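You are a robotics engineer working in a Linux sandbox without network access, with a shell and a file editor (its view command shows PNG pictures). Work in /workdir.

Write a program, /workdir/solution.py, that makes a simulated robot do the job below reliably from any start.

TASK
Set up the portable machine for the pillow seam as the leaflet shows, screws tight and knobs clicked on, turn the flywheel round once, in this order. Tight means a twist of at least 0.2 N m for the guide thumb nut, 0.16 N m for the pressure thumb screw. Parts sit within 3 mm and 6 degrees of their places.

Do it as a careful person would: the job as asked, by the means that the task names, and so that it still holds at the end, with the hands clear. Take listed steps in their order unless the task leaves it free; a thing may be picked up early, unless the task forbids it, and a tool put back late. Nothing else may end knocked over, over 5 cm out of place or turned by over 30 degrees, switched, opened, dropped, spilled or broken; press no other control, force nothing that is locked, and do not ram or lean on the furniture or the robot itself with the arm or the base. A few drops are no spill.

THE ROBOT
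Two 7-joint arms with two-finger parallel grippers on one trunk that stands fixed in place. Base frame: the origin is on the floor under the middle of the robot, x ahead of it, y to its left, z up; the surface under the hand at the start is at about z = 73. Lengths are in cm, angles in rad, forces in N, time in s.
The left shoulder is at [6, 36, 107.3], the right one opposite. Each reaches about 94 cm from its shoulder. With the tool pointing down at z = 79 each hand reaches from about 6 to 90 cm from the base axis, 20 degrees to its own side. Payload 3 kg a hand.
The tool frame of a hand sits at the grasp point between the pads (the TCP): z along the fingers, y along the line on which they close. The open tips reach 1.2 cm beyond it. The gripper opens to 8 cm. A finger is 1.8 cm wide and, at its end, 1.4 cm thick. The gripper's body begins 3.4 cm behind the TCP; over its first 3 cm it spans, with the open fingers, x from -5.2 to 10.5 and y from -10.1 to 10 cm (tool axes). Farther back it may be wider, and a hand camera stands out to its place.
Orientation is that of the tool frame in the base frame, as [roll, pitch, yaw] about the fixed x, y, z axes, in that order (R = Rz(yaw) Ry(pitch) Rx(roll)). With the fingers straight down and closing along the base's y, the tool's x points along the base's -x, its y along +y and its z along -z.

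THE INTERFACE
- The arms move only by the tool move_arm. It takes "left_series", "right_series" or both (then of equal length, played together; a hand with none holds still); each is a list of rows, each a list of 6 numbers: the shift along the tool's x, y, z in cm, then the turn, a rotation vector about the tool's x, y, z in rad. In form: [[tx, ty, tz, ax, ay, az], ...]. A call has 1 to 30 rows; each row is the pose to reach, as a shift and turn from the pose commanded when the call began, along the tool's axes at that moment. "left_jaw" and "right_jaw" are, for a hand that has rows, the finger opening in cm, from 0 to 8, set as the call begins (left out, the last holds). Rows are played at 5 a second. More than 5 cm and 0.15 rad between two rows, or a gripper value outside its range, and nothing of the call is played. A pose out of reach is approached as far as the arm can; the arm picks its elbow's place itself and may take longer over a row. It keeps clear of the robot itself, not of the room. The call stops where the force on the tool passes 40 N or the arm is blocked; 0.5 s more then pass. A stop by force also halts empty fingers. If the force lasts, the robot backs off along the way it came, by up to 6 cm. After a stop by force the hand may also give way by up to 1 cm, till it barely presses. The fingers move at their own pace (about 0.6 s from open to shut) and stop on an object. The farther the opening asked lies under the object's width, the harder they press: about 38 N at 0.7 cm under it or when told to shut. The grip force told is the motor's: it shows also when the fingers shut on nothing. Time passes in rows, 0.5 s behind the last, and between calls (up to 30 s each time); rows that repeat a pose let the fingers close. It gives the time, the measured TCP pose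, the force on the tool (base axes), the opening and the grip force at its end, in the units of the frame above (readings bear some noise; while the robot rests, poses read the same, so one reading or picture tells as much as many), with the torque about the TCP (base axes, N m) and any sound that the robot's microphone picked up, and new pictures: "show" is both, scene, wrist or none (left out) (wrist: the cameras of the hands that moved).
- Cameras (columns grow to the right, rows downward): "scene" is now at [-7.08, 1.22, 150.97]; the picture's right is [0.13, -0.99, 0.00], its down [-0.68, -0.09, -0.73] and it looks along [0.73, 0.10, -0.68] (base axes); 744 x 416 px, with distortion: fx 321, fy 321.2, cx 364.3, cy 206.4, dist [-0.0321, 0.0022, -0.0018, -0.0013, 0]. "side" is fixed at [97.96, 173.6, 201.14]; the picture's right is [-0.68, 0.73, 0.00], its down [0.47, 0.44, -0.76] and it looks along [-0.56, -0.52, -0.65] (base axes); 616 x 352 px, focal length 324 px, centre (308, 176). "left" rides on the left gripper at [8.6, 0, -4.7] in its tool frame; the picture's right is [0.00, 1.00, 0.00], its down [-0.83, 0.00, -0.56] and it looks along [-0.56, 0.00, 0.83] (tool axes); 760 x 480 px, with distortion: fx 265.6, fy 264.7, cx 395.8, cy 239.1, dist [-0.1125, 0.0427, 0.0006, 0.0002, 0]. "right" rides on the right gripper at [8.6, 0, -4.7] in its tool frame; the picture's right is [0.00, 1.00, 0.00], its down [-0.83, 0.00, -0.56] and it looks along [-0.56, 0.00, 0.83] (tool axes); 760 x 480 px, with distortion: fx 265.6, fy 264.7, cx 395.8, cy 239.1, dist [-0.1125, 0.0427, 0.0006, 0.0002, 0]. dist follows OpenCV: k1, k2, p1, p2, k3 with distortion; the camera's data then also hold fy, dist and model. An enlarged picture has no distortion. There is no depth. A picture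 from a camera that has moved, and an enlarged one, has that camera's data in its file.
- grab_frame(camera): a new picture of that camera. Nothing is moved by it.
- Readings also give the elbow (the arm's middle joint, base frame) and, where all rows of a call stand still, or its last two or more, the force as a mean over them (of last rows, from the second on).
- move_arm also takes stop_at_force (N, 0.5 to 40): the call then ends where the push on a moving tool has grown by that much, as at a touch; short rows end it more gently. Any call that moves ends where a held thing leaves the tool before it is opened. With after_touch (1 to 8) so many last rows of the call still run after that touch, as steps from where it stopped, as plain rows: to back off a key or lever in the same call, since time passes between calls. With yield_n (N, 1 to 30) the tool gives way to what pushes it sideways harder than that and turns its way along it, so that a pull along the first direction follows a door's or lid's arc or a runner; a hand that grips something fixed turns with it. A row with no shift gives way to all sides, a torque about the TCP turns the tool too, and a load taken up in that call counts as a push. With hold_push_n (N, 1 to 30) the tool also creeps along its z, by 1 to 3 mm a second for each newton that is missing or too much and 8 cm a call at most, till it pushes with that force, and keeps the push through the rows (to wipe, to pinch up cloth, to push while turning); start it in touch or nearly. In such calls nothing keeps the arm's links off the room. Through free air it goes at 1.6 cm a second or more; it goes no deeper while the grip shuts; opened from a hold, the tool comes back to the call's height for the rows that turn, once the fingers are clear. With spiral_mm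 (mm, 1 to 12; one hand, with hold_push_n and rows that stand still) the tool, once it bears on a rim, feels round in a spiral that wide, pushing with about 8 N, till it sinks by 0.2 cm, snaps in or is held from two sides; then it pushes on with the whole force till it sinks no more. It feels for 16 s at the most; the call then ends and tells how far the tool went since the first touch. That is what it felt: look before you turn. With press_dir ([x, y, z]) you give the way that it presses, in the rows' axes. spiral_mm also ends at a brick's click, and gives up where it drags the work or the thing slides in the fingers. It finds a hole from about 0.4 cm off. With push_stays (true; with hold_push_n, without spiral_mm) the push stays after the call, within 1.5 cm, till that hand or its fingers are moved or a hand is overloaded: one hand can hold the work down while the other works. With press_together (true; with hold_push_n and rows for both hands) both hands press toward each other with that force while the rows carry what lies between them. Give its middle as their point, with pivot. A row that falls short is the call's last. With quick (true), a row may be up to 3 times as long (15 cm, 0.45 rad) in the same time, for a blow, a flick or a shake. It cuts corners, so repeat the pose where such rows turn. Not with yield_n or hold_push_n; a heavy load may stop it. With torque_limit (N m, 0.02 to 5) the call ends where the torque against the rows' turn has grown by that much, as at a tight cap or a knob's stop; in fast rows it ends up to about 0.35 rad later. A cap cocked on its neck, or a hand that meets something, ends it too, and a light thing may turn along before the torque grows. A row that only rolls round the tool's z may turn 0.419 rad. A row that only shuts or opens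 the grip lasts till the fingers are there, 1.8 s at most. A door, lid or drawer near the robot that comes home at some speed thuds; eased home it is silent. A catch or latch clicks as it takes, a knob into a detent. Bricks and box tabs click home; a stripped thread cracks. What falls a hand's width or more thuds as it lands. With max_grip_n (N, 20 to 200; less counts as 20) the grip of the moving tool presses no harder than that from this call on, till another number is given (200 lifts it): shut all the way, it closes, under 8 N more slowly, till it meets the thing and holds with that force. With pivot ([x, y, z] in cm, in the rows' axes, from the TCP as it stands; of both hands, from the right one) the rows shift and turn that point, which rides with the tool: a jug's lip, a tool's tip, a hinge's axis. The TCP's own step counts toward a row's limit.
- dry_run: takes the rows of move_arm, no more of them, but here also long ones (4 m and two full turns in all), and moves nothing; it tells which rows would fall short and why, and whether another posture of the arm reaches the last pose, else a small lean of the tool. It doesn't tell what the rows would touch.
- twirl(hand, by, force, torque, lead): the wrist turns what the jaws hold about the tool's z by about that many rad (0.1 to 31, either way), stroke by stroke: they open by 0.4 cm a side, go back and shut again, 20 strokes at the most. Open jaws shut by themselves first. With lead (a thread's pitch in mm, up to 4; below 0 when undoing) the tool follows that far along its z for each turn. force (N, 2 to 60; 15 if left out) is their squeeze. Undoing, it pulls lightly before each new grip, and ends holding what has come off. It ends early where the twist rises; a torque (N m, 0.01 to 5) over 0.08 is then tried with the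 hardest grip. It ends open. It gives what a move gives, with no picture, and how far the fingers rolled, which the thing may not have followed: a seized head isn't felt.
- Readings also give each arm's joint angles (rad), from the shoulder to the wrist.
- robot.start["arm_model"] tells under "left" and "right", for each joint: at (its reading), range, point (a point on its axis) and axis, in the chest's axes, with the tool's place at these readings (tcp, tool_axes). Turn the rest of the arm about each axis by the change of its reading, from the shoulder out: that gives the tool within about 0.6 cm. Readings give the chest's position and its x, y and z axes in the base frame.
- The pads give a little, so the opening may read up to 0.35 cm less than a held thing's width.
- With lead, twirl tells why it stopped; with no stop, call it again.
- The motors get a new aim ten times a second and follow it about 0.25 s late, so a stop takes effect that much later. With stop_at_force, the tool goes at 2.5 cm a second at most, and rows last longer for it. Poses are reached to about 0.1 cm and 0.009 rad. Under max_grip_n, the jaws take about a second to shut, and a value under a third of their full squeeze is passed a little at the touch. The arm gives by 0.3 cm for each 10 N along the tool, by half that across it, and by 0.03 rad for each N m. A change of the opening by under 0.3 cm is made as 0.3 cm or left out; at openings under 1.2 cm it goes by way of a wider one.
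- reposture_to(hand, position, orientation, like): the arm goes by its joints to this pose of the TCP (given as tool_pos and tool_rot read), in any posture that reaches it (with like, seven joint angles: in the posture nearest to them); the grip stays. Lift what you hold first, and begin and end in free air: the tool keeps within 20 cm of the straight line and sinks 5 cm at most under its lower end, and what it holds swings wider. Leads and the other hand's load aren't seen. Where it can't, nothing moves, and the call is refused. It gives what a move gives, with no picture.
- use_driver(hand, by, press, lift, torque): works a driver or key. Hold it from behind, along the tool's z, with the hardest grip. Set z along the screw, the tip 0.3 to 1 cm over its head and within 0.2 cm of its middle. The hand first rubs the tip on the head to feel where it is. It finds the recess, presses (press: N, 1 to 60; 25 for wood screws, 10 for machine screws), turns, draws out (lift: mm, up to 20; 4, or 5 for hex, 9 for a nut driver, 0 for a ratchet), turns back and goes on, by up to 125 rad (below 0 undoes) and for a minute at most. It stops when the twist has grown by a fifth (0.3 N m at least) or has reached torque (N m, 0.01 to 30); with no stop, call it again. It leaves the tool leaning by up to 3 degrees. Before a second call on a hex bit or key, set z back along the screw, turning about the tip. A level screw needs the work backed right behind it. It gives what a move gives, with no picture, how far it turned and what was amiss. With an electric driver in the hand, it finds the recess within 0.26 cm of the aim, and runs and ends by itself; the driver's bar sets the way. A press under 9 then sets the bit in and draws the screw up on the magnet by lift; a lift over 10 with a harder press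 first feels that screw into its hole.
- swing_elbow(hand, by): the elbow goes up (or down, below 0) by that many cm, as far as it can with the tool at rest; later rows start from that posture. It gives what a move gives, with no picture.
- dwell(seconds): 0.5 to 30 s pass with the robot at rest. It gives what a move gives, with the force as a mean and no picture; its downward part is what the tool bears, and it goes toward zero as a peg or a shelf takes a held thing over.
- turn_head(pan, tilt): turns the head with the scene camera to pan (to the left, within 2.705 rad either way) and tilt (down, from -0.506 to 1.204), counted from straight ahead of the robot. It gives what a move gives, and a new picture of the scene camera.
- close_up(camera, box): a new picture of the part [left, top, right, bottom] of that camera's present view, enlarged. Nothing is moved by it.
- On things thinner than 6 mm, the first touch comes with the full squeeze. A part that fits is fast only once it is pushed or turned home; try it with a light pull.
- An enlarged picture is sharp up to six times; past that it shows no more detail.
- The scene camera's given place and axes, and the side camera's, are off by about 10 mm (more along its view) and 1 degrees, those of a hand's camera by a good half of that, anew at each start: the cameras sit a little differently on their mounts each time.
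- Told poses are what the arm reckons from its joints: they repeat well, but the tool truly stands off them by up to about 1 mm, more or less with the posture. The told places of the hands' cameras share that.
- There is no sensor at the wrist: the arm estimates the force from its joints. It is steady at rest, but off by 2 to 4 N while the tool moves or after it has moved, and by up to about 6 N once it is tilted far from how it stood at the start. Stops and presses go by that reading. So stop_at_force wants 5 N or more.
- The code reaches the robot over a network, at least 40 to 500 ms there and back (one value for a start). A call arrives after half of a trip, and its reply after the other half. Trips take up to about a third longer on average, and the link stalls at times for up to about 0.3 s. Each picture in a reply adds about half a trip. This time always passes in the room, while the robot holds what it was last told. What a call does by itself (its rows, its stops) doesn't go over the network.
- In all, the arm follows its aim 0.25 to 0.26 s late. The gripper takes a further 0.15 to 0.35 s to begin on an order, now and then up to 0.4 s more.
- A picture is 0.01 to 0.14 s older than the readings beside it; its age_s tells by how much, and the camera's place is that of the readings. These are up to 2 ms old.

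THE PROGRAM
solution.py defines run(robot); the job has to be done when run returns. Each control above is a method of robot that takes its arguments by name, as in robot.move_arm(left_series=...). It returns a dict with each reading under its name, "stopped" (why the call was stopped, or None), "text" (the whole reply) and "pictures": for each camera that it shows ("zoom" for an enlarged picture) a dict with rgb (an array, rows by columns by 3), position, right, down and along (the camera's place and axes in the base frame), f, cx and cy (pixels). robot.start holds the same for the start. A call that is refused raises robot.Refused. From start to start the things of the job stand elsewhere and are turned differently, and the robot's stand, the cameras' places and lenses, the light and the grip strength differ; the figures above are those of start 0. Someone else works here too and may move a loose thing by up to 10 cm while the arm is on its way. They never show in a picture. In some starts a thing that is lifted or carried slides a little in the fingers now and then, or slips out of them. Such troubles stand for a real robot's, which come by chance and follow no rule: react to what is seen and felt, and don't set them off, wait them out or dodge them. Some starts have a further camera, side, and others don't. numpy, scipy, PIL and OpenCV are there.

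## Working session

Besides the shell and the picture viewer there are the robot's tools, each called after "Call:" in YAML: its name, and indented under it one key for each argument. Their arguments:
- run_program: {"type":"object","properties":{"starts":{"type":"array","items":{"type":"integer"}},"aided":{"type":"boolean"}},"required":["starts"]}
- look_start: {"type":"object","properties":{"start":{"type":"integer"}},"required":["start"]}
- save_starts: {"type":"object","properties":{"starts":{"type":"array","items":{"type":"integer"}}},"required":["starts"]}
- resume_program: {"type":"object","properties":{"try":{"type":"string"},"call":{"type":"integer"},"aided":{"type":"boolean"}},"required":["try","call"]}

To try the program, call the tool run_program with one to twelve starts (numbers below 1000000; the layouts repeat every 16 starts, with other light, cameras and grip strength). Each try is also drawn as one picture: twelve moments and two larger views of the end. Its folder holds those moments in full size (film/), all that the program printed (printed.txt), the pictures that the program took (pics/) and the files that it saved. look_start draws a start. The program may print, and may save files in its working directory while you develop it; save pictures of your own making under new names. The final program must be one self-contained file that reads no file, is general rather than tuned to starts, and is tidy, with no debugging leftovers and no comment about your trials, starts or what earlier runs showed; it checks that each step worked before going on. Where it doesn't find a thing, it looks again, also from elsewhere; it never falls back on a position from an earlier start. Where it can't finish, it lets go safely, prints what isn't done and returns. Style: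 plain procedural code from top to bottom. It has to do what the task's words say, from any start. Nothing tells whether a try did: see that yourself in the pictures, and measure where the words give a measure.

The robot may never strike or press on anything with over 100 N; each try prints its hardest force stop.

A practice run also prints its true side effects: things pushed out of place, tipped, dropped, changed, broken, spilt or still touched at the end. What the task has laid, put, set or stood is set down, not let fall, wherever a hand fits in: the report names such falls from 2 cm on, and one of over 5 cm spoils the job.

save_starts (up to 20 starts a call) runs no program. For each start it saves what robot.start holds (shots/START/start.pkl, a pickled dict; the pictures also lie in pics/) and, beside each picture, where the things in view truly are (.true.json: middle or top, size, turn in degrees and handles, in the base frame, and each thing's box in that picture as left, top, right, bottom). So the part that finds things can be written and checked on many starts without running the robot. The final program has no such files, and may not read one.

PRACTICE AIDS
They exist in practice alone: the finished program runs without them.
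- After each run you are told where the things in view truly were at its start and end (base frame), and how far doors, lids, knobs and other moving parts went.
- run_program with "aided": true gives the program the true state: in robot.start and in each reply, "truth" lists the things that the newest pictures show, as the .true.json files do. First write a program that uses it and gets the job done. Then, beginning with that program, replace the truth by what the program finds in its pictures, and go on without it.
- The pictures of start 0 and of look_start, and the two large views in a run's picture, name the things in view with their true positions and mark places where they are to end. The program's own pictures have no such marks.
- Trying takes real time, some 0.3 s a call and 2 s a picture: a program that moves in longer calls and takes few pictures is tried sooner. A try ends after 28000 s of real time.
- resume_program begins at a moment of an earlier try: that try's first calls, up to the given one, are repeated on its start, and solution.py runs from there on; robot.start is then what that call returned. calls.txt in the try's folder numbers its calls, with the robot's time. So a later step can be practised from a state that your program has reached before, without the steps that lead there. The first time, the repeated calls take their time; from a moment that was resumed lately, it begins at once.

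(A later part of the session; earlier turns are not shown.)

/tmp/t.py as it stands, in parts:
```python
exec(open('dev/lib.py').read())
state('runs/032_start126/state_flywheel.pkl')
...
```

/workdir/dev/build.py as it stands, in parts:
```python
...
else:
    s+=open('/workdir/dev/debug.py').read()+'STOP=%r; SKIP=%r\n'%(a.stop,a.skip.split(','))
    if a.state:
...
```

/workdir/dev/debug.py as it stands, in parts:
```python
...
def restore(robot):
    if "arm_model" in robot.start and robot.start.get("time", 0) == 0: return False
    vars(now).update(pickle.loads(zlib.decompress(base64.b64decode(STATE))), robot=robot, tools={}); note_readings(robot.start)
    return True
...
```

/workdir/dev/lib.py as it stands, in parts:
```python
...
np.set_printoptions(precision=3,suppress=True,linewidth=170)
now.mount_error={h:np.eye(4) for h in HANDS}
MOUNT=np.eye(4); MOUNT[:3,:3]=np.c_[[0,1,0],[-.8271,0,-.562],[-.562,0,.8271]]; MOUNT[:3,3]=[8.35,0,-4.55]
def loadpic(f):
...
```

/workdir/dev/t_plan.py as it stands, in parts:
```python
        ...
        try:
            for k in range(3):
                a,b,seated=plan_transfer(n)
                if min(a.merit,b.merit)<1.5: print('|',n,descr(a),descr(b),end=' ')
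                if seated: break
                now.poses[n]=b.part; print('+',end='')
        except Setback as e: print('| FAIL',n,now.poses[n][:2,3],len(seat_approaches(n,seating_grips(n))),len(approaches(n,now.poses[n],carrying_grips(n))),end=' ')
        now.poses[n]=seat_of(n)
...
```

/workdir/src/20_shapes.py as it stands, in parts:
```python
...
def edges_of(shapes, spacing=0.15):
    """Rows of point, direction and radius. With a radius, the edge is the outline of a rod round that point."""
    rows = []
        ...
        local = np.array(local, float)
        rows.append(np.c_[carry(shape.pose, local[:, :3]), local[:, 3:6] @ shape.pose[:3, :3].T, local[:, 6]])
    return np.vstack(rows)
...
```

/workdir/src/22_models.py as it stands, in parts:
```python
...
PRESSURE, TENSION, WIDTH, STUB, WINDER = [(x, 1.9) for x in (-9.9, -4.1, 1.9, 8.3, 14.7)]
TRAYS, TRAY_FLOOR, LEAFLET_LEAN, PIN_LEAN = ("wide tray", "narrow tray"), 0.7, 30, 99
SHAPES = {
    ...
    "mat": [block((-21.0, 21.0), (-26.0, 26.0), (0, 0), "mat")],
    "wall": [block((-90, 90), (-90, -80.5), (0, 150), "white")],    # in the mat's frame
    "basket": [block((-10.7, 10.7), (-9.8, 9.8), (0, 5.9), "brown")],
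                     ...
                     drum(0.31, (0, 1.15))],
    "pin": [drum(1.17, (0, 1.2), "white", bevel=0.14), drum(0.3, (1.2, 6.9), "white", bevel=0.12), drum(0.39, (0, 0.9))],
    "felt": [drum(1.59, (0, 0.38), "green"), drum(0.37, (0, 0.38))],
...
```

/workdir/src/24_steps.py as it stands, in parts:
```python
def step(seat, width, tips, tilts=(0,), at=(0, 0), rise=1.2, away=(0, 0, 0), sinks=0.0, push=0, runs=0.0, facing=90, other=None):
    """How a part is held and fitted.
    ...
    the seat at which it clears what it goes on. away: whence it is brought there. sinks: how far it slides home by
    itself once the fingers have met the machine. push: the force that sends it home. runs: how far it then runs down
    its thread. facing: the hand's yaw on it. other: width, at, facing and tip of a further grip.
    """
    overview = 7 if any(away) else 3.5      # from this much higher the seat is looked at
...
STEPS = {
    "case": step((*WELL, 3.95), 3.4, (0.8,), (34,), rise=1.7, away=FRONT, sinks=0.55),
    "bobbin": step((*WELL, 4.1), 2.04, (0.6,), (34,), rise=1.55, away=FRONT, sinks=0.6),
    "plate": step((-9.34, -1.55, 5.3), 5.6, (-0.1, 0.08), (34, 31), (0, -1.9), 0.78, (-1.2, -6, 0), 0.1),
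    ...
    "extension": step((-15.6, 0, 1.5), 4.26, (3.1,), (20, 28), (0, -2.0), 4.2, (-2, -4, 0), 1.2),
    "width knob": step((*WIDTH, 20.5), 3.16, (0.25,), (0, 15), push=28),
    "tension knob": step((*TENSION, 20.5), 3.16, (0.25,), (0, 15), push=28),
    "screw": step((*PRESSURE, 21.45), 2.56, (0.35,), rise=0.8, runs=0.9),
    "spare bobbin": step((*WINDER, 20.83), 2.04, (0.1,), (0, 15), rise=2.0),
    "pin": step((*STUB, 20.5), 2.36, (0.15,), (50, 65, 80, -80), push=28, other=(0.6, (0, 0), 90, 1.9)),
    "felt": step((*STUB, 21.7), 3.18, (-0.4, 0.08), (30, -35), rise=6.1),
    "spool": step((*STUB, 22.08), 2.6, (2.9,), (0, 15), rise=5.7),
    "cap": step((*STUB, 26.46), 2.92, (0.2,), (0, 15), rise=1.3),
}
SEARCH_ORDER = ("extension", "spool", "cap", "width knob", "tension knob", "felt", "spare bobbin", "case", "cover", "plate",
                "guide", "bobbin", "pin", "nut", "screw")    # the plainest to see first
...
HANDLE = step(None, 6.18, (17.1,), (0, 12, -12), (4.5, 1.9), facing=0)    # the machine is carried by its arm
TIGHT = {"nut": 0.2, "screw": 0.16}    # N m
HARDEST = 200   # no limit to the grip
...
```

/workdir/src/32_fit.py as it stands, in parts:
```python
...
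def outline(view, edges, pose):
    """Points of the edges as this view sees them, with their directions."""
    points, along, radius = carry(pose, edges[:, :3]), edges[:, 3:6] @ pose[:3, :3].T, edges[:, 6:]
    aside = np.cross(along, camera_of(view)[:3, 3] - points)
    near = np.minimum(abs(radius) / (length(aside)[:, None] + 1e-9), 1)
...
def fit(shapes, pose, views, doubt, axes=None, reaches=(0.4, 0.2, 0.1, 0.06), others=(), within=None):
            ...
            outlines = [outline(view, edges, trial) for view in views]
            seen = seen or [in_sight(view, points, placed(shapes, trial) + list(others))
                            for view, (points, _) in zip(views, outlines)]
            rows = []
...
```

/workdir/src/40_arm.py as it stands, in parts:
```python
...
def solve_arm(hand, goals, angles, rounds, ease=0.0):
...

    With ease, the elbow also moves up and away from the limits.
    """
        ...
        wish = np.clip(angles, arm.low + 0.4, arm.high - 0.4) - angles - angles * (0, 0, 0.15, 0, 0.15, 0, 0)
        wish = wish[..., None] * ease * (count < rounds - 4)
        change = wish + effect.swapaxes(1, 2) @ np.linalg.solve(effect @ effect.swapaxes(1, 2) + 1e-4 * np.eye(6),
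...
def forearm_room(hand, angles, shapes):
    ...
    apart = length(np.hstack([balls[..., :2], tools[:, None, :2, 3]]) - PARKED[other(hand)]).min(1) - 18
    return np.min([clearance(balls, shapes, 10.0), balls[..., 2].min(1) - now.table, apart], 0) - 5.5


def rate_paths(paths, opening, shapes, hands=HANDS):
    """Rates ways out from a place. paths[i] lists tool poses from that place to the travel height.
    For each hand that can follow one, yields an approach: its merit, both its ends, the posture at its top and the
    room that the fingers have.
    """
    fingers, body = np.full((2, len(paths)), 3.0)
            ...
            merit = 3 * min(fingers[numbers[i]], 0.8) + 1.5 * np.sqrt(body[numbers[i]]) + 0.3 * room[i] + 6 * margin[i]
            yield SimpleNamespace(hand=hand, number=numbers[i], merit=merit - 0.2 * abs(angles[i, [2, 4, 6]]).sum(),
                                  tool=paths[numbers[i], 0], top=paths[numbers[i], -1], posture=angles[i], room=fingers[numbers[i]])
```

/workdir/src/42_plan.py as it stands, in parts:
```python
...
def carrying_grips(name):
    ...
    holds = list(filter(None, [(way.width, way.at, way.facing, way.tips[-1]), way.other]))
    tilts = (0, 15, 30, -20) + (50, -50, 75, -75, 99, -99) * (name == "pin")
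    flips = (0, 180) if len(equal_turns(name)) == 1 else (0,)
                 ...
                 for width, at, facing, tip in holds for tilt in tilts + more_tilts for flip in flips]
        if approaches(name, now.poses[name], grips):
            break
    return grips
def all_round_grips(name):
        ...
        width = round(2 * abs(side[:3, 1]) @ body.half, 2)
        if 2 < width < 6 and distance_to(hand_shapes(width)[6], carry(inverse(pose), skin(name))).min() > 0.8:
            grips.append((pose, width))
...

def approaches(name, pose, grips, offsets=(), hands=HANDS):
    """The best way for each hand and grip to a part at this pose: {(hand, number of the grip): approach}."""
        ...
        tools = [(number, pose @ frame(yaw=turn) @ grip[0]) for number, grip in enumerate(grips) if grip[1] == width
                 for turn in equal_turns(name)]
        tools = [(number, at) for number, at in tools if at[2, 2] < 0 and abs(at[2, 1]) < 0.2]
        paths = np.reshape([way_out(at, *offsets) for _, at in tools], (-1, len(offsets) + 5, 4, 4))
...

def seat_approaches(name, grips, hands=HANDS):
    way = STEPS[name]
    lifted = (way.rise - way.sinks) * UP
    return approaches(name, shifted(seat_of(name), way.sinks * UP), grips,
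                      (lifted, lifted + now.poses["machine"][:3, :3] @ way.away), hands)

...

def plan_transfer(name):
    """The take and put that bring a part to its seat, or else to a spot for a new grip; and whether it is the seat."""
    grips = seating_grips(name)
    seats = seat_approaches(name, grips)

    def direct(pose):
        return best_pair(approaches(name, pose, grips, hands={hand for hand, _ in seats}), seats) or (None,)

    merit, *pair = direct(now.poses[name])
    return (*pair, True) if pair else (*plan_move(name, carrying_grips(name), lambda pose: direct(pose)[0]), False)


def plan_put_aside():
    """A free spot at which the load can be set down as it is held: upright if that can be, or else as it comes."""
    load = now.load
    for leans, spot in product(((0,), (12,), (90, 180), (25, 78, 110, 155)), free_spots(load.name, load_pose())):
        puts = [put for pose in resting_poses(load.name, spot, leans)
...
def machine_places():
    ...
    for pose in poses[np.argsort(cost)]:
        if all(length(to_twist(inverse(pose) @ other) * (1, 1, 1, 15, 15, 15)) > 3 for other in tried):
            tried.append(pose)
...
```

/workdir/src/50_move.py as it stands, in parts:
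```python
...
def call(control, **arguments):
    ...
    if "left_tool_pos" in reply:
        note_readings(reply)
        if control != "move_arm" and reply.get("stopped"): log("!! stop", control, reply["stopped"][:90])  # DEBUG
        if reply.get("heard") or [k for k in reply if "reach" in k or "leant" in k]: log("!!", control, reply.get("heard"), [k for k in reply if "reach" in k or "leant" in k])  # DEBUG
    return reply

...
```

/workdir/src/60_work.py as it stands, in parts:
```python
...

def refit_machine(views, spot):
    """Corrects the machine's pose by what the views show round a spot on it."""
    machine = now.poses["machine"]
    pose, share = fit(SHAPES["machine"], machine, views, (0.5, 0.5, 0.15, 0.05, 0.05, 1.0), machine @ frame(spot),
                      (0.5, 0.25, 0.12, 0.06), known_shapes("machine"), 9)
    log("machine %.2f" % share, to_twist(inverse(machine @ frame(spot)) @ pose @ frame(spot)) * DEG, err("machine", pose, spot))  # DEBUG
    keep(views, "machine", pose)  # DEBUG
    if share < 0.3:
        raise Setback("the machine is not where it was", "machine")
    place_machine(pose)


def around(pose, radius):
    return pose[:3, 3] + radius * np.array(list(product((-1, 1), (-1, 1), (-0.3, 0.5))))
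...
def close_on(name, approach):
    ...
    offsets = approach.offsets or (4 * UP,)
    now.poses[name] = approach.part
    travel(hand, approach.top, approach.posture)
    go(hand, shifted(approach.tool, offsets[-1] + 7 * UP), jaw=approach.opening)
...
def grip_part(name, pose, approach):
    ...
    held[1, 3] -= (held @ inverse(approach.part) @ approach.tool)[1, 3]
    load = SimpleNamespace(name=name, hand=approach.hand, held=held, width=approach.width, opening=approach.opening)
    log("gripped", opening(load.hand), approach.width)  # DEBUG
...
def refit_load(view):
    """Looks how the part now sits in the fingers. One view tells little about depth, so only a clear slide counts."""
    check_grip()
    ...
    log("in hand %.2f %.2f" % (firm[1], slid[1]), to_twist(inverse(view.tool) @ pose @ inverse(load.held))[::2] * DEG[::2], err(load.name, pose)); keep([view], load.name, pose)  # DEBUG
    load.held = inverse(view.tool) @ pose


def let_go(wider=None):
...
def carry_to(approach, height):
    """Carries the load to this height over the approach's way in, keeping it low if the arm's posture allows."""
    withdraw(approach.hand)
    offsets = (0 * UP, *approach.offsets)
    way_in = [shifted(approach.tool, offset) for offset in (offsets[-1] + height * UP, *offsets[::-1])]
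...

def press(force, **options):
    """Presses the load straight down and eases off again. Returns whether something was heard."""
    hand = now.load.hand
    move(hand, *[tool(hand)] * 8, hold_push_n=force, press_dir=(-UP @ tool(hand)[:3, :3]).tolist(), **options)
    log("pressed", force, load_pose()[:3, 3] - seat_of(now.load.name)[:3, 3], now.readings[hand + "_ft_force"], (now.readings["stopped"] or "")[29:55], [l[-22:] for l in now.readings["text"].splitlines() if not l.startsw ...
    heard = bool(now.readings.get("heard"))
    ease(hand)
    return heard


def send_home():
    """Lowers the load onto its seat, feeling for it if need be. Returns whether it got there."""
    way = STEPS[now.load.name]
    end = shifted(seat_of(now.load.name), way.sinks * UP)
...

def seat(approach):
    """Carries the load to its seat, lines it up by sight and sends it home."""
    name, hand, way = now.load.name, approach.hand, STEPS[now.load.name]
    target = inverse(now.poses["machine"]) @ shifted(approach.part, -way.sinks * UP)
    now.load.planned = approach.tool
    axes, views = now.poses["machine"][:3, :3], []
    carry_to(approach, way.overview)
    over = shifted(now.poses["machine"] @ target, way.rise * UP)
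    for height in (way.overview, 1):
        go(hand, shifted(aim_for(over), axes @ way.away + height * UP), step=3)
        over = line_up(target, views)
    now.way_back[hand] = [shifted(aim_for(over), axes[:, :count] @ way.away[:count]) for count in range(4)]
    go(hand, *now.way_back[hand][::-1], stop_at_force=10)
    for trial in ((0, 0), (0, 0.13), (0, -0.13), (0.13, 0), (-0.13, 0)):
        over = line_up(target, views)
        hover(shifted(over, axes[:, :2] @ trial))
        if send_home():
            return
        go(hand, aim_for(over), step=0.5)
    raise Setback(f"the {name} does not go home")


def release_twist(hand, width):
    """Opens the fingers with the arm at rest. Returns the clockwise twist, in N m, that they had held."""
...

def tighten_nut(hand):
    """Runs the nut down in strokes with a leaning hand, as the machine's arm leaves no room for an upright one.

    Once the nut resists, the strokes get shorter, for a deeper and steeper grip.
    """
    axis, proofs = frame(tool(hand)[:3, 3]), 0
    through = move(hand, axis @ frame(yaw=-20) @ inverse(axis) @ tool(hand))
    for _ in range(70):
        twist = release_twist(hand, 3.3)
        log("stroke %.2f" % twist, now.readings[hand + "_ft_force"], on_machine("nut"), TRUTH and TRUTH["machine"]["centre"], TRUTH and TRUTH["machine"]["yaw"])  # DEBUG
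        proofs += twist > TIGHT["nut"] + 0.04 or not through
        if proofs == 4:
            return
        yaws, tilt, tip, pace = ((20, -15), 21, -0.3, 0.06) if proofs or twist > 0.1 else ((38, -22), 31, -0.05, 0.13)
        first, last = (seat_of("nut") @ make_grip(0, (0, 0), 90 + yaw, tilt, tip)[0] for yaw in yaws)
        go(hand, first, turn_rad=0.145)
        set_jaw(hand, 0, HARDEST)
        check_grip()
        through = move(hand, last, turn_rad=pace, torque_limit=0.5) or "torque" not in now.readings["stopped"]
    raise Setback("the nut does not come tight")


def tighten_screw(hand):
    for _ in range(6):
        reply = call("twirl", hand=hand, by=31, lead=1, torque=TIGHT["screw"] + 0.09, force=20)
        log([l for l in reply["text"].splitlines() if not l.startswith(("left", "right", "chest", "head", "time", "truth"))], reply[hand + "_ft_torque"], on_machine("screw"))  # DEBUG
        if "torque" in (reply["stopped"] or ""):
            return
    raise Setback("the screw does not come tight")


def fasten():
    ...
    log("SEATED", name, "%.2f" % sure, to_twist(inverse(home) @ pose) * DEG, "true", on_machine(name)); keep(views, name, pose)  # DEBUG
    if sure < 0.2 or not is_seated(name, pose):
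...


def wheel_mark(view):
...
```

```bash
cd /workdir; cp -r src /tmp/src_032; cat dev/sub.py; python3 - <<'EOF'
exec(open('dev/sub.py').read())
# ---- models and steps
sub('22','"pin": [drum(1.17, (0, 1.2), "white", bevel=0.14), drum(0.3, (1.2, 6.9), "white", bevel=0.12)','"pin": [drum(1.17, (0, 1.15), "white", bevel=0.14), drum(0.3, (1.15, 6.95), "white", bevel=0.12)')
sub('24','sinks=0.0, push=0, runs=0.0, facing=90, other=None):','sinks=0.0, short=0.22, feel=True,\n         push=0, runs=0.0, peek=0.0, facing=90, other=None):',
'''    itself once the fingers have met the machine. push: the force that sends it home. runs: how far it then runs down
    its thread. facing: the hand's yaw on it. other: width, at, facing and tip of a further grip.
''','''    itself once the fingers have met the machine. short: how much higher it may stop and yet have found its seat.
    feel: whether it may be rubbed about to find it. push: the force that clicks it home. runs: how far it runs down
    its thread. peek: how far the hand draws back to see past it. facing: the hand's yaw on it. other: width, at,
    facing and tip of a further grip.
''',
'rise=1.7, away=FRONT, sinks=0.55),','rise=1.7, away=FRONT, sinks=0.55, short=0.5, feel=False),',
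'rise=1.55, away=FRONT, sinks=0.6),','rise=1.55, away=FRONT, sinks=0.6, short=0.3),',
'''(0, 15), push=28),
    "tension''','''(0, 15), short=0.55, push=28),
    "tension''','''(0, 15), push=28),
    "screw''','''(0, 15), short=0.55, push=28),
    "screw''','(*WINDER, 20.83)','(*WINDER, 20.8)',
'''    "pin": step((*STUB, 20.5), 2.36, (0.15,), (50, 65, 80, -80), push=28, other=(0.6, (0, 0), 90, 1.9)),
    "felt": step((*STUB, 21.7), 3.18, (-0.4, 0.08), (30, -35), rise=6.1),
    "spool": step((*STUB, 22.08), 2.6, (2.9,), (0, 15), rise=5.7),
    "cap": step((*STUB, 26.46), 2.92, (0.2,), (0, 15), rise=1.3),
}
''','''    "pin": step((*STUB, 20.5), 0.6, (2.9,), (0, 15, 25), short=0.65, push=28, other=(2.36, (0, 0), 90, 0.15)),
    "felt": step((*STUB, 21.65), 3.18, (-0.4, 0.08), (-35, -40), rise=6.2, short=4.5, feel=False, peek=3.3),
    "spool": step((*STUB, 22.03), 2.6, (2.9,), (0, 15), rise=5.8, short=1.0),
    "cap": step((*STUB, 26.55), 2.92, (0.2,), (0, 15), rise=1.3, short=0.5, push=28),
}
ON_PIN = ("felt", "spool", "cap")
STANDS = [(x, -4.8, 5.3) for x in (4, 7, 1.5)]    # places on the bed where the pin is stood up; the hand's camera hangs in front
''')
# ---- arms
sub('40','''        wish = wish[..., None] * ease''','''        if "wall" in now.poses:
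            crowding = np.maximum(18 - distance_to(placed(SHAPES["wall"], now.poses["wall"])[0], points[:, 3]), 0)
            wish[:, :3] += crowding[:, None] * np.cross(axes[:, :3], points[:, 3:4] - points[:, :3])[..., 1] / 300
        wish = wish[..., None] * ease''','With ease, the elbow also moves up and away from the limits.','With ease, the elbow also moves up, and away from the limits and the wall.',
'''    return np.min([clearance(balls, shapes, 10.0), balls[..., 2].min(1) - now.table, apart], 0) - 5.5''',
'''    return np.min([clearance(balls, shapes, 10.0), clearance(points[:, 2:4], shapes, 14.0) - 4,
                   balls[..., 2].min(1) - now.table, apart], 0) - 5.5''',
'''            yield SimpleNamespace(hand=hand, number''','''            merit -= 3 * sum(is_near(pose, paths[numbers[i], 0], 4) for pose in now.failed)
            yield SimpleNamespace(hand=hand, number''',
'''def rate_paths(''','''def is_near(pose, second, distance):
    """Whether two poses are alike, a turn of 4 degrees counting as about a centimetre."""
    return length(to_twist(inverse(pose) @ second) * (1, 1, 1, 15, 15, 15)) < distance


def rate_paths(''','''    room that the fingers have.
''','''    room that the fingers have. Those like one that has failed count for less.
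''')
sub('22','block((-90, 90), (-90, -80.5), (0, 150)','block((-120, 90), (-150, -80.5), (0, 150)')
sub('42','if all(length(to_twist(inverse(pose) @ other) * (1, 1, 1, 15, 15, 15)) > 3 for other in tried):','if not any(is_near(pose, earlier, 3) for earlier in tried):')
redef('42','seating_grips','''def fits_hand(name, grip):
    """Whether the part stays clear of the gripper's body."""
    return clearance(carry(inverse(grip[0]), skin(name))[None], hand_shapes(grip[1])[6:])[0] > 0.4


def seating_grips(name):
    way = STEPS[name]
    return [make_grip(way.width, way.at, way.facing, tilt, tip) for tip in way.tips for tilt in way.tilts]
''')
sub('42','(50, -50, 75, -75, 99, -99) * (name == "pin")','(48, 56, -50, 75, -75, 99, -99) * (name == "pin")',
'''        if approaches(name, now.poses[name], grips):
            break''','''        grips = [grip for grip in grips if fits_hand(name, grip)]
        if approaches(name, now.poses[name], grips):
            break''',
'if 2 < width < 6 and distance_to(hand_shapes(width)[6], carry(inverse(pose), skin(name))).min() > 0.8:','if 2 < width < 6 and fits_hand(name, (pose, width)):')
redef('42','plan_transfer','''def plan_transfer(name):
    """The take and put that bring a part to its seat, or else to a spot for a new grip; and whether it is the seat.

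    A pin that lies is first stood up on the machine's bed.
    """
    upright = now.poses[name][2, 2] > 0.7
    grips = seating_grips(name) if upright else carrying_grips(name)
    goals = [seat_approaches(name, grips)] if upright else [approaches(name, now.poses["machine"] @ frame(at), grips) for at in STANDS]

    def direct(pose):
        takes = approaches(name, pose, grips, hands={hand for puts in goals for hand, _ in puts})
        return next(filter(None, (best_pair(takes, puts) for puts in goals)), (None,))

    merit, *pair = direct(now.poses[name])
    return (*pair, upright) if pair else (*plan_move(name, carrying_grips(name), lambda pose: direct(pose)[0]), False)
''')
sub('42','''    return approaches(name, shifted(seat_of(name), way.sinks * UP), grips,
                      (lifted, lifted + now.poses["machine"][:3, :3] @ way.away), hands)''','''    return approaches(name, shifted(seat_of(name), way.sinks * UP), grips, (lifted, lifted + now.poses["machine"][:3, :3] @ way.away),
                      turns=(0, 15, 30) if name == "nut" else None)''','def seat_approaches(name, grips, hands=HANDS):\n','def seat_approaches(name, grips):\n    """The ways to a part\'s seat. The nut needs room for a first stroke."""\n',
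'def approaches(name, pose, grips, offsets=(), hands=HANDS):','def approaches(name, pose, grips, offsets=(), hands=HANDS, turns=None):','                 for turn in equal_turns(name)]\n        tools','                 for turn in turns or equal_turns(name)]\n        tools')
sub('90','fitted=[], handled=set(), subject=None, mark=None, turned=0,','fitted=[], handled=set(), clicked=set(), subject=None, aim=None, failed=[], run_down=0, mark=None, turned=0,')
s=open('dev/lib.py').read().replace("now.mount_error={h:np.eye(4) for h in HANDS}\nMOUNT","now.mount_error={h:np.eye(4) for h in HANDS}; now.failed=[]\nMOUNT",1); open('dev/lib.py','w').write(s)
s=open('dev/debug.py').read().replace("    vars(now).update(pickle.loads","    vars(now).update(clicked=set(), aim=None, failed=[], run_down=0)\n    vars(now).update(pickle.loads",1); open('dev/debug.py','w').write(s)
s=open('dev/t_plan.py').read().replace("for k in range(3):","for k in range(5):").replace("print('+',end='')","print('+'+n[:2],end='')"); open('dev/t_plan.py','w').write(s)
EOF
python3 /tmp/t.py | tail -9; cat > dev/t_late.py <<'EOF'
exec(open('dev/lib.py').read())
for f in sorted(glob.glob('runs/032_start*/state_case.pkl')):
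    state(f); t=time.time(); print(f[5:17],end=' ')
    for n in STEPS:
        if n in sys.argv[1:]:
          try:
            for k in range(5):
                a,b,seated=plan_transfer(n); print('|',n,descr(a).split(') ')[1],descr(b),end=' ')
                if seated: break
                now.poses[n]=b.part
          except Setback as e: print('| FAIL',n,end=' ')
        now.poses[n]=seat_of(n)
    p=plan_flywheel(); print('| wheel',p and '%.1f'%p[0].merit,'%.0fs'%(time.time()-t),flush=True)
EOF
timeout 550 python3 dev/t_late.py pin felt
```

```text
def sub(f,*pairs):
    import glob; f=glob.glob('/workdir/src/'+f+'*')[0] if '/' not in f else f
    s=open(f).read()
    for a,b in zip(pairs[::2],pairs[1::2]):
        assert a in s,a
        s=s.replace(a,b)
    open(f,'w').write(s)
def redef(f,name,text):
    import glob,re; f=glob.glob('/workdir/src/'+f+'*')[0]; s=open(f).read()
    i=s.index('def '+name+'('); m=re.search(r'\n\n\n',s[i:]+'\n\n\n'); j=i+m.end()
    open(f,'w').write(s[:i]+(text.strip('\n')+'\n\n\n' if text else '')+s[j:])
 [ 0.     0.     0.     1.   ]] [ 65.783  -9.93  117.279] [-0.398  0.205  0.574  1.989  1.664  1.249 -0.447] 5.234206667306076
[[  6.004 -35.998 107.28 ]
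 [  6.004 -35.998 107.28 ]
 [ 11.921 -38.479 138.22 ]
 [ 19.91  -36.971 136.82 ]
 [ 55.627 -29.316 122.378]
 [ 55.627 -29.316 122.378]
 [ 64.291 -19.798 117.255]]
[4.5]
032_start100 | pin y-63 t-0 m5.3 r(49,12) y-20 t0 m7.2 | pin y-20 t24 m6.1 r(60,11) y160 t-75 m3.8 | pin y-20 t25 m5.7 l(65,4) y-35 t25 m7.2 | felt y-30 t-35 m7.7 r(65,4) y115 t-35 m5.4 | wheel 5.2 11s
032_start105 | pin y-172 t24 m5.7 r(71,5) y180 t-75 m3.9 | pin y-0 t25 m5.6 l(78,1) y-30 t25 m7.3 | felt y-90 t-35 m7.3 r(78,1) y150 t-35 m5.3 | wheel 5.8 4s
032_start109 | pin y170 t0 m5.0 r(52,-15) y10 t0 m7.4 | pin y10 t24 m5.2 r(62,-7) y-170 t-75 m2.9 | pin y10 t25 m5.6 r(69,-10) y25 t25 m7.3 | felt y30 t-35 m7.6 r(69,-10) y-35 t-35 m5.5 | wheel 5.9 10s
032_start114 | pin y-4 t0 m4.7 r(52,-12) y-45 t0 m7.0 | pin y-45 t24 m6.5 l(65,0) y180 t-75 m3.9 | pin y-0 t25 m5.6 l(72,-4) y-30 t25 m7.3 | felt y-30 t-35 m7.9 r(72,-4) y105 t-35 m5.4 | wheel 5.9 12s
032_start115 | pin y15 t15 m7.6 r(72,7) y30 t15 m7.8 | felt y-90 t-35 m6.1 r(72,7) y-75 t-35 m5.3 | wheel 5.6 2s
032_start117 | pin y115 t24 m6.2 r(66,5) y170 t-75 m4.0 | pin y-10 t25 m5.7 l(73,-1) y-25 t25 m7.3 | felt y-45 t-35 m7.8 r(73,-1) y125 t-35 m5.3 | wheel 5.8 4s
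032_start118 | pin y73 t0 m4.3 r(56,-17) y56 t-0 m6.8 | pin y-124 t24 m5.5 l(67,-2) y-169 t-75 m3.9 | pin y11 t25 m5.7 r(75,-5) y26 t25 m7.3 | felt y-45 t-35 m6.7 r(75,-5) y116 t-35 m5.4 | wheel 5.7 10s
032_start122 | pin y-21 t-43 m4.0 r(56,-0) y-10 t56 m3.6 | pin y-10 t25 m5.5 l(63,-6) y-40 t25 m7.3 | felt y-45 t-35 m7.8 r(63,-6) y-10 t-35 m5.6 | wheel 5.8 4s
032_start123 | pin y6 t24 m4.7 r(65,5) y-180 t-75 m3.9 | pin y0 t25 m5.6 r(72,1) y30 t25 m7.3 | felt y-30 t-35 m7.8 r(72,1) y-60 t-35 m5.4 | wheel 5.9 4s
032_start124 | pin y3 t-43 m6.6 r(60,16) y-20 t56 m7.0 | pin y-20 t25 m5.8 l(65,10) y-20 t25 m7.2 | felt y-30 t-35 m7.9 r(65,10) y-50 t-35 m5.4 | wheel 4.1 4s
032_start126 | pin y178 t24 m6.6 r(62,14) y-175 t-75 m6.8 | pin y-10 t25 m5.6 l(68,8) y-25 t25 m7.3 | felt y-60 t-35 m7.7 r(68,8) y140 t-35 m5.3 | wheel 5.2 4s
032_start97/ | pin y-136 t-45 m4.2 r(58,-4) y-20 t48 m4.4 | pin y-20 t25 m5.6 l(63,-11) y-35 t25 m7.3 | felt y-165 t-35 m5.2 r(63,-11) y40 t-35 m5.7 | wheel 5.8 4s
```

```bash
cd /workdir; grep -h "wheel " runs/032_start{97,105,117}/log.txt | grep -v ===== | awk '{printf "%s/%s ", $4,$5} END{print ""}'; W=140 dev/calls.sh 032_start114 745 749; python3 - <<'EOF'
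exec(open('dev/sub.py').read())
sub('50','''        note_readings(reply)
''','''        note_readings(reply)
        if now.load and "snap" in (reply.get("heard") or ""):
            now.clicked.add(now.load.name)
''')
sub('60','''    now.poses[name] = approach.part
    travel(hand, approach.top, approach.posture)''','''    now.poses[name], now.aim = approach.part, approach.tool
    travel(hand, approach.top, approach.posture)''',
'''held=held, width=approach.width, opening=approach.opening)''','''held=held, width=approach.width, opening=approach.opening,
                           stays=False, troubles=0)''',
'''    withdraw(approach.hand)
    offsets = (0 * UP, *approach.offsets)''','''    withdraw(approach.hand)
    offsets, now.aim = (0 * UP, *approach.offsets), approach.tool''',
'''    hand, out, views = approach.hand, 8 * now.poses["machine"][:3, 0], []
''','''    hand, now.aim, out, views = approach.hand, approach.tool, 8 * now.poses["machine"][:3, 0], []
''',
'''    load.held = inverse(view.tool) @ pose
''','''    load.held = inverse(view.tool) @ pose
    return sure
''',
'''One view tells little about depth, so only a clear slide counts."""''','''Returns how sure that is.

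    One view tells little about depth, so only a clear slide counts.
    """''')
redef('60','lower','''def lower(pose, axis=UP):
    """Lowers the load gently along an axis toward a pose, till it bears on something. Returns how far above the pose it is."""
    hand = now.load.hand
    depth = load_pose()[2, 3] - pose[2, 3] + 0.15
    move(hand, shifted(tool(hand), -depth * axis), step=0.18, stop_at_force=7)
    log("lowered", load_pose()[:3, 3] - pose[:3, 3], now.readings[hand + "_ft_force"], err(now.load.name, load_pose()))  # DEBUG
    return load_pose()[2, 3] - pose[2, 3]
''')
redef('60','line_up','''def refit_pin(views):
    """The pose of the spool pin, which may lean a little, going also by what is on it."""
    foot, stack = seat_of("pin"), [name for name in ("pin", *ON_PIN) if name in now.fitted]
    shapes = [shape for name in stack for shape in placed(SHAPES[name], inverse(foot) @ seat_of(name))]
    pose, sure = fit(shapes, foot, views, (0.1, 0.1, 0.03, 2, 2, 0.01), None, (0.5, 0.25, 0.12, 0.06), known_shapes(*stack))
    log("pin %.2f" % sure, to_twist(inverse(foot) @ pose) * DEG, err("pin", pose)); keep(views[-1:], "pin", pose)  # DEBUG
    if sure < 0.2:
        raise Setback("the pin does not stand in its place")
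    return pose


def line_up(target, views):
    """Looks at the load and its seat, which is target in the machine's frame.

    Returns the load's pose just over the seat, and the axis along which it then goes down.
    """
    name, hand, way = now.load.name, now.load.hand, STEPS[now.load.name]
    views.append(look_at(hand, np.vstack([carry(load_pose(), skin(name)), around(seat_of(name), 3.2)])))
    if refit_load(views[-1]) < 0.25 or length(to_twist(now.load.held @ now.load.grip)[3:]) > 0.3:
        raise Setback(f"the {name} has turned in the fingers")
    refit_machine(views, way.seat)
    pose, axis = now.poses["machine"] @ target, UP
    if name in ON_PIN:
        pin = refit_pin(views)
        pose[:3, 3], axis = carry(pin, np.subtract(way.seat, STEPS["pin"].seat)), pin[:3, 2]
    return shifted(pose, way.rise * axis), axis
''')
redef('60','press','''def press(force, **options):
    """Presses the load straight down and eases off again."""
    hand = now.load.hand
    move(hand, *[tool(hand)] * 8, hold_push_n=force, press_dir=(-UP @ tool(hand)[:3, :3]).tolist(), **options)
    log("pressed", force, load_pose()[:3, 3] - seat_of(now.load.name)[:3, 3], now.readings[hand + "_ft_force"], (now.readings["stopped"] or "")[29:55], [l[-22:] for l in now.readings["text"].splitlines() if not l.startswith(("left", "right", "chest", "head", "time", "truth", "stop"))], on_machine(now.load.name))  # DEBUG
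    ease(hand)


def click_home():
    """Presses a push fit home. Returns whether it has been heard to click."""
    press(STEPS[now.load.name].push)
    return now.load.name in now.clicked
''')
redef('60','send_home','''def send_home(axis):
    """Lowers the load onto its seat, feeling for it if need be. Returns whether it got there."""
    way = STEPS[now.load.name]
    end = shifted(seat_of(now.load.name), way.sinks * UP)
    gap = lower(end, axis)
    if gap > way.short and way.feel:
        press(8, spiral_mm=3.5)
        gap = lower(end, axis)
    return click_home() if way.push else gap < way.short
''')
redef('60','seat','''def seat(approach):
    """Carries the load to its seat, lines it up by sight and sends it home."""
    name, hand, way = now.load.name, approach.hand, STEPS[now.load.name]
    target = inverse(now.poses["machine"]) @ shifted(approach.part, -way.sinks * UP)
    now.load.planned, now.load.grip = approach.tool, inverse(approach.part) @ approach.tool
    axes, views = now.poses["machine"][:3, :3], []
    aside = axes @ way.away - way.peek * unit(approach.tool[:3, 2] * (1, 1, 0))
    now.clicked.discard(name)
    carry_to(approach, way.overview)
    over = shifted(now.poses["machine"] @ target, way.rise * UP)
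    for height in (way.overview, 1):
        go(hand, shifted(aim_for(over), aside + height * UP), step=3)
        over, axis = line_up(target, views)
    now.way_back[hand] = [shifted(aim_for(over), axes[:, :count] @ way.away[:count]) for count in range(4)]
    go(hand, *now.way_back[hand][::-1], stop_at_force=10)
    for trial in ((0, 0), (0, 0.13), (0, -0.13), (0.13, 0), (-0.13, 0)):
        over, axis = line_up(target, views)
        hover(shifted(over, axes[:, :2] @ trial))
        now.load.stays = send_home(axis) or not move(hand, aim_for(over), step=0.5, stop_at_force=20)
        if now.load.stays:
            return
    raise Setback(f"the {name} does not go home")
''')
redef('60','tighten_nut','''def tighten_nut(hand):
    """Runs the nut down in strokes with a leaning hand, as the machine's arm leaves no room for an upright one.

    Near the end of the thread the strokes get shorter, for a deeper and steeper grip.
    """
    axis, proofs = frame(tool(hand)[:3, 3]), 0
    move(hand, axis @ frame(yaw=-20) @ inverse(axis) @ tool(hand), torque_limit=0.5)
    set_jaw(hand, 3.3)
    for _ in range(90):
        near_end = now.run_down > NUT_TURNS * 360
        yaws, tilt, tip, pace = ((20, -15), 21, -0.3, 0.06) if near_end else ((38, -22), 31, -0.05, 0.13)
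        first, last = (seat_of("nut") @ make_grip(0, (0, 0), 90 + yaw, tilt, tip)[0] for yaw in yaws)
        go(hand, first, turn_rad=0.145)
        set_jaw(hand, 0, HARDEST)
        check_grip()
        through = move(hand, last, turn_rad=pace, torque_limit=0.5) or "torque" not in now.readings["stopped"]
        twist = release_twist(hand, 3.3)
        log("stroke %.2f" % twist, now.readings[hand + "_ft_force"], on_machine("nut"), TRUTH and TRUTH["machine"]["centre"], TRUTH and TRUTH["machine"]["yaw"], through)  # DEBUG
        now.run_down += yaws[0] - yaws[1]
        proofs += near_end and (twist > TIGHT["nut"] + 0.04 or not through)
        if proofs == 4:
            return
    raise Setback("the nut does not come tight")
''')
sub('24','TIGHT = {','NUT_TURNS = 6    # the length of the nut\'s thread\nTIGHT = {')
sub('60','''        if "torque" in (reply["stopped"] or ""):
            return
''','''        if "torque" in (reply["stopped"] or ""):
            return
        if "nothing" in (reply["stopped"] or ""):
            break
''')
redef('60','take_at_seat','''def take_at_seat(name):
    """Grips a part that is on its seat but not yet fast, and pushes it home if it is a push fit."""
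    takes = seat_approaches(name, seating_grips(name), now.poses[name][2, 3] - seat_of(name)[2, 3])
    if not takes:
        raise Setback(f"no hand reaches the {name}")
    close_on(name, max(takes.values(), key=lambda take: take.merit))
    now.load.stays = True
    if STEPS[name].push and not click_home():
        raise Setback(f"the {name} does not click")
''')
redef('42','seat_approaches','''def seat_approaches(name, grips, height=0.0):
    """The ways to a part this high over its seat. The nut needs room for a first stroke."""
    way = STEPS[name]
    lifted = (way.rise - way.sinks) * UP
    return approaches(name, shifted(seat_of(name), (way.sinks + height) * UP), grips,
                      (lifted, lifted + now.poses["machine"][:3, :3] @ way.away), turns=(0, 15, 30) * (name == "nut"))
''')
redef('60','free_hands','''def free_hands():
    """Sets down whatever is held, unless it is on its seat, and takes the hands up.

    A load that can't be brought to a free spot is set down where it is.
    """
    load = now.load
    if load and holds(load) and not load.stays:
        load.troubles += 1
        if load.name == "machine":
            move(load.hand, shifted(tool(load.hand), (now.table - load_pose()[2, 3]) * UP), step=0.3)
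        elif load.troubles > 2:
            lower(frame((now.table - 3) * UP))
        else:
            park(other(load.hand))
            set_down(plan_put_aside())
    if now.load:
        let_go()
    for hand in HANDS:
        rise(hand)
''')
EOF
sed -n 1,40p src/10_head.py
```

```text
0/0 96/96 192/192 284/284 354/354 6/366 2/2 92/92 188/188 288/288 12/372 0/0 98/98 192/192 280/280 18/378 
[749 1602s] gripped 2.37 2.04
"""Sets up the portable sewing machine for the pillow seam, as the leaflet shows.

Lengths are in cm and angles in degrees unless a name says otherwise. A pose is a 4 x 4 matrix.
"""
from functools import cache
from itertools import combinations, compress, product
from types import SimpleNamespace

import cv2
import numpy as np
from scipy.optimize import least_squares
from scipy.spatial import cKDTree
from scipy.spatial.transform import Rotation

HANDS = ("left", "right")
UP = np.array([0.0, 0.0, 1.0])

# What the program knows at present; run() fills it in.
now = SimpleNamespace()


class Setback(Exception):
    """A step did not go as planned. A second argument, "machine", says that the machine has to be found anew."""


# ---------------------------------------------------------------- poses

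def frame(position=(0, 0, 0), yaw=0, pitch=0, roll=0):
    pose = np.eye(4)
    pose[:3, :3] = Rotation.from_euler("xyz", [roll, pitch, yaw], degrees=True).as_matrix()
    pose[:3, 3] = position
    return pose


def pointing_down(position, yaw=0, tilt=0):
    """A tool pose. The camera looks toward yaw, and tilt swings the fingertips that way."""
    return frame(position, yaw, 180 - tilt)


def from_twist(twist):
```

```bash
cd /workdir; python3 - <<'EOF'
exec(open('dev/sub.py').read())
sub('60','step=0.5, stop_at_force=20)','step=0.5, stop_at_force=14)','''    if STEPS[name].push and not click_home():
        raise Setback(f"the {name} does not click")
''','''    if STEPS[name].push:
        press(STEPS[name].push + 6)
        now.clicked.add(name)
''','''def click_home():
    """Presses a push fit home. Returns whether it has been heard to click."""
    press(STEPS[now.load.name].push)
    return now.load.name in now.clicked


''','','''    return click_home() if way.push else gap < way.short''','''    if way.push and gap < way.short + 0.25:
        press(way.push)
    return now.load.name in now.clicked if way.push else gap < way.short''',
'''    if sure < 0.2 or not is_seated(name, pose):
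        raise Setback(f"the {name} does not sit in its place")''','''    if sure < 0.2 or not is_seated(name, pose):
        raise Setback(f"the {name} does not sit in its place")
    if way.push and name not in now.clicked:
        raise Setback(f"the {name} has not clicked")''','373 - now.turned','370 - now.turned','now.turned >= 364','now.turned >= 363')
sub('90','''            lost = "machine" if''','''            now.failed += [now.aim] * (now.aim is not None)
            now.aim = None
            lost = "machine" if''','''    lost = None if part in now.poses else part
''','''    lost, now.aim, now.failed = None if part in now.poses else part, None, []
''')
EOF
for s in runs/032_start*; do awk '/=====/{n=$4} /in hand/{m=($5>$6)?$5:$6; if(m<0.45) print n, m}' $s/log.txt; done | sort | awk '{a[$1]=a[$1]" "$2} END{for(k in a) print k, substr(a[k],1,120)}'
cat > /tmp/t.py <<'EOF'
exec(open('dev/lib.py').read())
for st in ('case','nut','extension','tension knob','screw','spare bobbin','felt','spool','cap'):
  print('\n'+st,end=': ')
  for s in (97,100,105,109,114,117,118,123,124,126):
    V=seat_views('runs/032_start%d'%s,st)
    if not V: continue
    M=now.poses['machine']; P=M
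    for k in range(1,min(len(V),3)+1): P,sh=fit(SHAPES["machine"], P, V[:k], (0.5, 0.5, 0.15, 0.05, 0.05, 1.0), P @ frame(STEPS[st].seat),(0.5, 0.25, 0.12, 0.06), known_shapes("machine",st), 9)
    l=V[0].line; d=np.array(re.search(r'\[(.*?)\]',l)[1].split(),float)[:3]; e=np.array(re.search(r'ERR \[(.*?)\]',l)[1].split(),float)
    true=carry(M,STEPS[st].seat+d)-e
    print('%.2f(%d %d %d)'%(sh,*(100*(carry(P,STEPS[st].seat)-true))),end=' ')
EOF
python3 /tmp/t.py; (timeout 400 python3 dev/t_plan.py 0 1 2 3 4 5 6 7 > /tmp/p1.txt 2>&1 &  timeout 400 python3 dev/t_plan.py 8 9 10 11 12 13 14 15 > /tmp/p2.txt 2>&1; wait); echo; cat /tmp/p1.txt /tmp/p2.txt | cut -c1-190
```

```text
felt  0.17 0.20 0.20 0.21 0.26 0.30 0.36 0.38 0.41
pin  0.39

case: 0.69(-8 -5 -6) 0.70(-2 -1 -12) 0.80(-26 -1 -15) 0.72(-18 3 -5) 0.78(2 -11 -21) 0.68(-3 12 0) 0.75(14 11 -8) 0.76(-25 9 -12) 0.75(2 17 -8) 0.71(-19 16 -5) 
nut: 0.80(-7 5 -19) 0.68(-2 2 -14) 0.76(-25 0 -17) 0.69(-18 5 -2) 0.77(-10 6 -6) 0.69(2 3 -7) 0.79(-12 8 -10) 0.73(-4 2 0) 0.79(-1 15 -7) 0.68(-25 9 -1) 
extension: 0.34(-3 21 -5) 0.39(-11 0 -16) 0.39(-11 0 -13) 0.20(-6 0 -2) 0.37(-4 3 -7) 0.24(11 3 -9) 0.39(-10 9 -1) 0.25(-7 3 0) 0.26(-8 19 -9) 0.23(-23 15 -3) 
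tension knob: 0.59(0 12 -4) 0.59(-39 -26 25) 0.63(-19 -6 -7) 0.44(-16 -2 2) 0.39(-8 -1 -16) 0.56(1 9 4) 0.58(12 2 -2) 0.63(11 -5 -1) 0.47(6 9 -3) 0.52(-5 5 -1) 
screw: 0.55(1 10 -5) 0.50(7 -6 -14) 0.56(-17 -2 -6) 0.47(-10 4 -4) 0.57(3 2 -5) 0.46(-2 9 4) 0.30(55 24 -54) 0.37(17 -2 -4) 0.50(10 9 -7) 0.51(-7 6 0) 
spare bobbin: 0.75(12 -21 20) 0.61(22 0 6) 0.61(-5 7 6) 0.60(-7 -15 -8) 0.57(-11 -37 23) 0.59(-7 3 -4) 0.71(-7 -28 6) 0.63(18 -25 23) 
felt: 0.74(14 -12 -4) 0.62(4 8 4) 0.86(-15 1 9) 0.92(-6 3 -7) 0.56(-7 -20 -22) 0.54(-7 2 -32) 0.73(-1 -22 -17) 0.79(15 -2 -1) 
spool: 0.68(11 -13 -1) 0.84(11 -5 2) 0.62(-12 -18 1) 0.71(-6 0 -4) 0.73(13 -5 -2) 
cap: 0.83(9 -26 -5) 0.87(15 0 -3) 0.79(-6 -29 -15) 0.71(-2 9 -12) 0.65(0 0 0) 
start 0 mat [67.5 27.5] [76. 10.] -90 151s -999.0 -15.4 -999.0 -14.8 -999.0 -999.0 -999.0 -17.1 -999.0 -999.0 -409.4 -16.6 -12.4 lift 2 +pl+gu+wi+sc+pi+pi
start 8 mat [72.5 12.5] [68.  3.] -80 115s -15.5 -15.0 -999.0 -14.3 -211.2 -13.1 -13.0 lift 2 +co+gu+sc+pi
start 9 mat [77.5 17.5] [76.  9.] -90 162s -121.3 -999.0 -999.0 -123.1 -22.0 -22.9 -20.0 -21.1 -20.4 | fetch width knob r(91,-19) y-170 t-30 m5.3 r(64,-45) y-39 t-30 m7.1 lift 3 +co+gu+sc+pi
```

```bash
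cd /workdir; grep -h "table " runs/032_start*/log.txt | awk '{printf "%.2f ", $4}'; echo; for s in runs/032_start*; do awk '/=====/{n=$4} n=="extension" && /machine 0/{printf "%s ", $4}' $s/log.txt | cut -c1-20 | tr '\n' '|'; done; sed -i 's/M=now.poses\[.machine.\]; P=M/M=now.poses["machine"]; P=M.copy(); P[2,3]=now.table/; s/0.5, 0.5, 0.15, 0.05, 0.05, 1.0/0.5, 0.5, 0.01, 0.02, 0.02, 1.0/; s/(.case.,.nut.,.extension.,/(/' /tmp/t.py; python3 /tmp/t.py; nproc; uptime
```

```text
72.98 72.77 73.08 73.06 73.01 73.05 73.04 73.01 72.96 72.77 73.04 73.02 
0.75 0.68 0.67 0.68 |0.81 0.77 0.74 0.78 |0.62 0.68 0.67 0.75 |0.77 0.71 0.72 0.80 |0.66 0.61 0.61 0.69 |0.72 0.68 0.71 0.70 |0.74 0.75 0.69 0.82 |0.63 0.71 0.70 0.76 |0.68 0.66 0.68 0.67 |0.74 0.71 0.75 0.73 |
tension knob: 0.58(-3 11 0) 0.44(-5 10 0) 0.47(-3 0 -20) 0.43(-19 -7 6) 0.37(-25 -43 6) 0.55(1 9 4) 0.54(9 0 0) 0.62(12 -5 -2) 0.38(21 16 -22) 0.51(-8 3 2) 
screw: 0.44(-4 11 2) 0.42(-1 -6 -2) 0.52(-5 -2 -22) 0.45(-17 -5 8) 0.57(-1 2 4) 0.45(-2 9 4) 0.35(1 7 0) 0.37(16 -1 -3) 0.50(25 10 -23) 0.49(-10 6 4) 
spare bobbin: 0.66(15 -10 1) 0.36(52 -35 -24) 0.61(-6 7 6) 0.48(-13 -5 3) 0.55(-11 -22 4) 0.58(-7 3 -4) 0.56(-4 -11 -19) 0.58(19 -6 2) 
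felt: 0.74(11 -12 0) 0.49(21 -8 -23) 0.86(-15 1 7) 0.94(-7 5 6) 0.44(-2 -16 4) 0.45(-4 8 -5) 0.71(-3 -24 -22) 0.69(12 -1 2) 
spool: 0.68(11 -13 0) 0.74(25 -13 -24) 0.62(-12 -18 4) 0.71(-6 0 -4) 0.73(11 -5 1) 
cap: 0.81(7 -26 0) 0.79(27 -4 -24) 0.60(-17 -27 3) 0.64(-5 11 -5) 0.47(0 7 2) 2
 18:25:08 up 13:05,  0 users,  load average: 1.43, 1.48, 0.81
```

```bash
cd /workdir; python3 - <<'EOF'
exec(open('dev/sub.py').read())
sub('20','''    """Rows of point, direction and radius. With a radius, the edge is the outline of a rod round that point."""''',
'''    """Rows of point, direction, radius and softness.

    With a radius, the edge is the outline of a rod round that point. A soft edge shows only against free air.
    """''','local[:, 3:6] @ shape.pose[:3, :3].T, local[:, 6]])','''local[:, 3:6] @ shape.pose[:3, :3].T, local[:, 6],
                          np.full(len(local), bevel > 0 and not shape.round)])''')
sub('32','edges[:, 6:]\n','edges[:, 6:7]\n','''            seen = seen or [in_sight(view, points, placed(shapes, trial) + list(others))
''','''            seen = seen or [in_sight(view, points + edges[:, 7:] * unit(points - camera_of(view)[:3, 3]), placed(shapes, trial) + list(others))
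''')
sub('40','18 - distance_to(placed(SHAPES["wall"], now.poses["wall"])[0], points[:, 3])','now.poses["wall"][1, 3] + WALL + 18 - points[:, 3, 1]')
sub('22','(-150, -80.5)','(-150, WALL)','LEAFLET_LEAN, PIN_LEAN = ("wide tray", "narrow tray"), 0.7, 30, 99','LEAFLET_LEAN, PIN_LEAN, WALL = ("wide tray", "narrow tray"), 0.7, 30, 99, -80.5')
redef('60','refit_machine','''def refit_machine(views, spot):
    """Corrects the machine's pose by what the views show of it, and of the knobs on it, round a spot."""
    machine, firm = now.poses["machine"], ["machine", *(name for name in now.fitted if "knob" in name)]
    shapes = [shape for name in firm for shape in placed(SHAPES[name], inverse(machine) @ now.poses[name])]
    fits = [fit(shapes, machine, views, (0.5, 0.5, 0.05, 0.03, 0.03, 0.7), machine @ frame(spot), reaches, known_shapes(*firm), 9)
            for reaches in ((0.2, 0.12, 0.06), (0.5, 0.25, 0.12, 0.06))]
    pose, share = max(fits, key=lambda entry: entry[1])
    log("machine %.2f" % share, to_twist(inverse(machine @ frame(spot)) @ pose @ frame(spot)) * DEG, err("machine", pose, spot))  # DEBUG
    keep(views[-1:], "machine", pose)  # DEBUG
    if share < 0.3:
        raise Setback("the machine is not where it was", "machine")
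    place_machine(pose)
''')
EOF
cat > /tmp/t.py <<'EOF'
exec(open('dev/lib.py').read())
L=[]; log=lambda *a: L.append(a[0][8:])
for st in ('nut','width knob','tension knob','screw','spare bobbin','felt','spool','cap'):
  print('\n'+st,end=': ')
  for s in (97,100,105,109,114,117,118,123,124,126):
    V=seat_views('runs/032_start%d'%s,st)
    if not V: continue
    M=now.poses['machine']; del now.poses[st]
    for k in range(1,min(len(V),3)+1):
        try: refit_machine(V[:k],STEPS[st].seat)
        except Setback: print('X',end='')
    l=V[0].line; d=np.array(re.search(r'\[(.*?)\]',l)[1].split(),float)[:3]; e=np.array(re.search(r'ERR \[(.*?)\]',l)[1].split(),float)
    true=carry(M,STEPS[st].seat+d)-e
    print('%s(%d %d %d)'%(L[-1],*(100*(seat_of(st)[:3,3]-true))),end=' ')
EOF
python3 /tmp/t.py
```

```text
nut: Traceback (most recent call last):
  File "/tmp/t.py", line 10, in <module>
    try: refit_machine(V[:k],STEPS[st].seat)
         ~~~~~~~~~~~~~^^^^^^^^^^^^^^^^^^^^^^
  File "/workdir/src/60_work.py", line 10, in refit_machine
    log("machine %.2f" % share, to_twist(inverse(machine @ frame(spot)) @ pose @ frame(spot)) * DEG, err("machine", pose, spot))  # DEBUG
                                                                                                ^^^
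NameError: name 'DEG' is not defined
```

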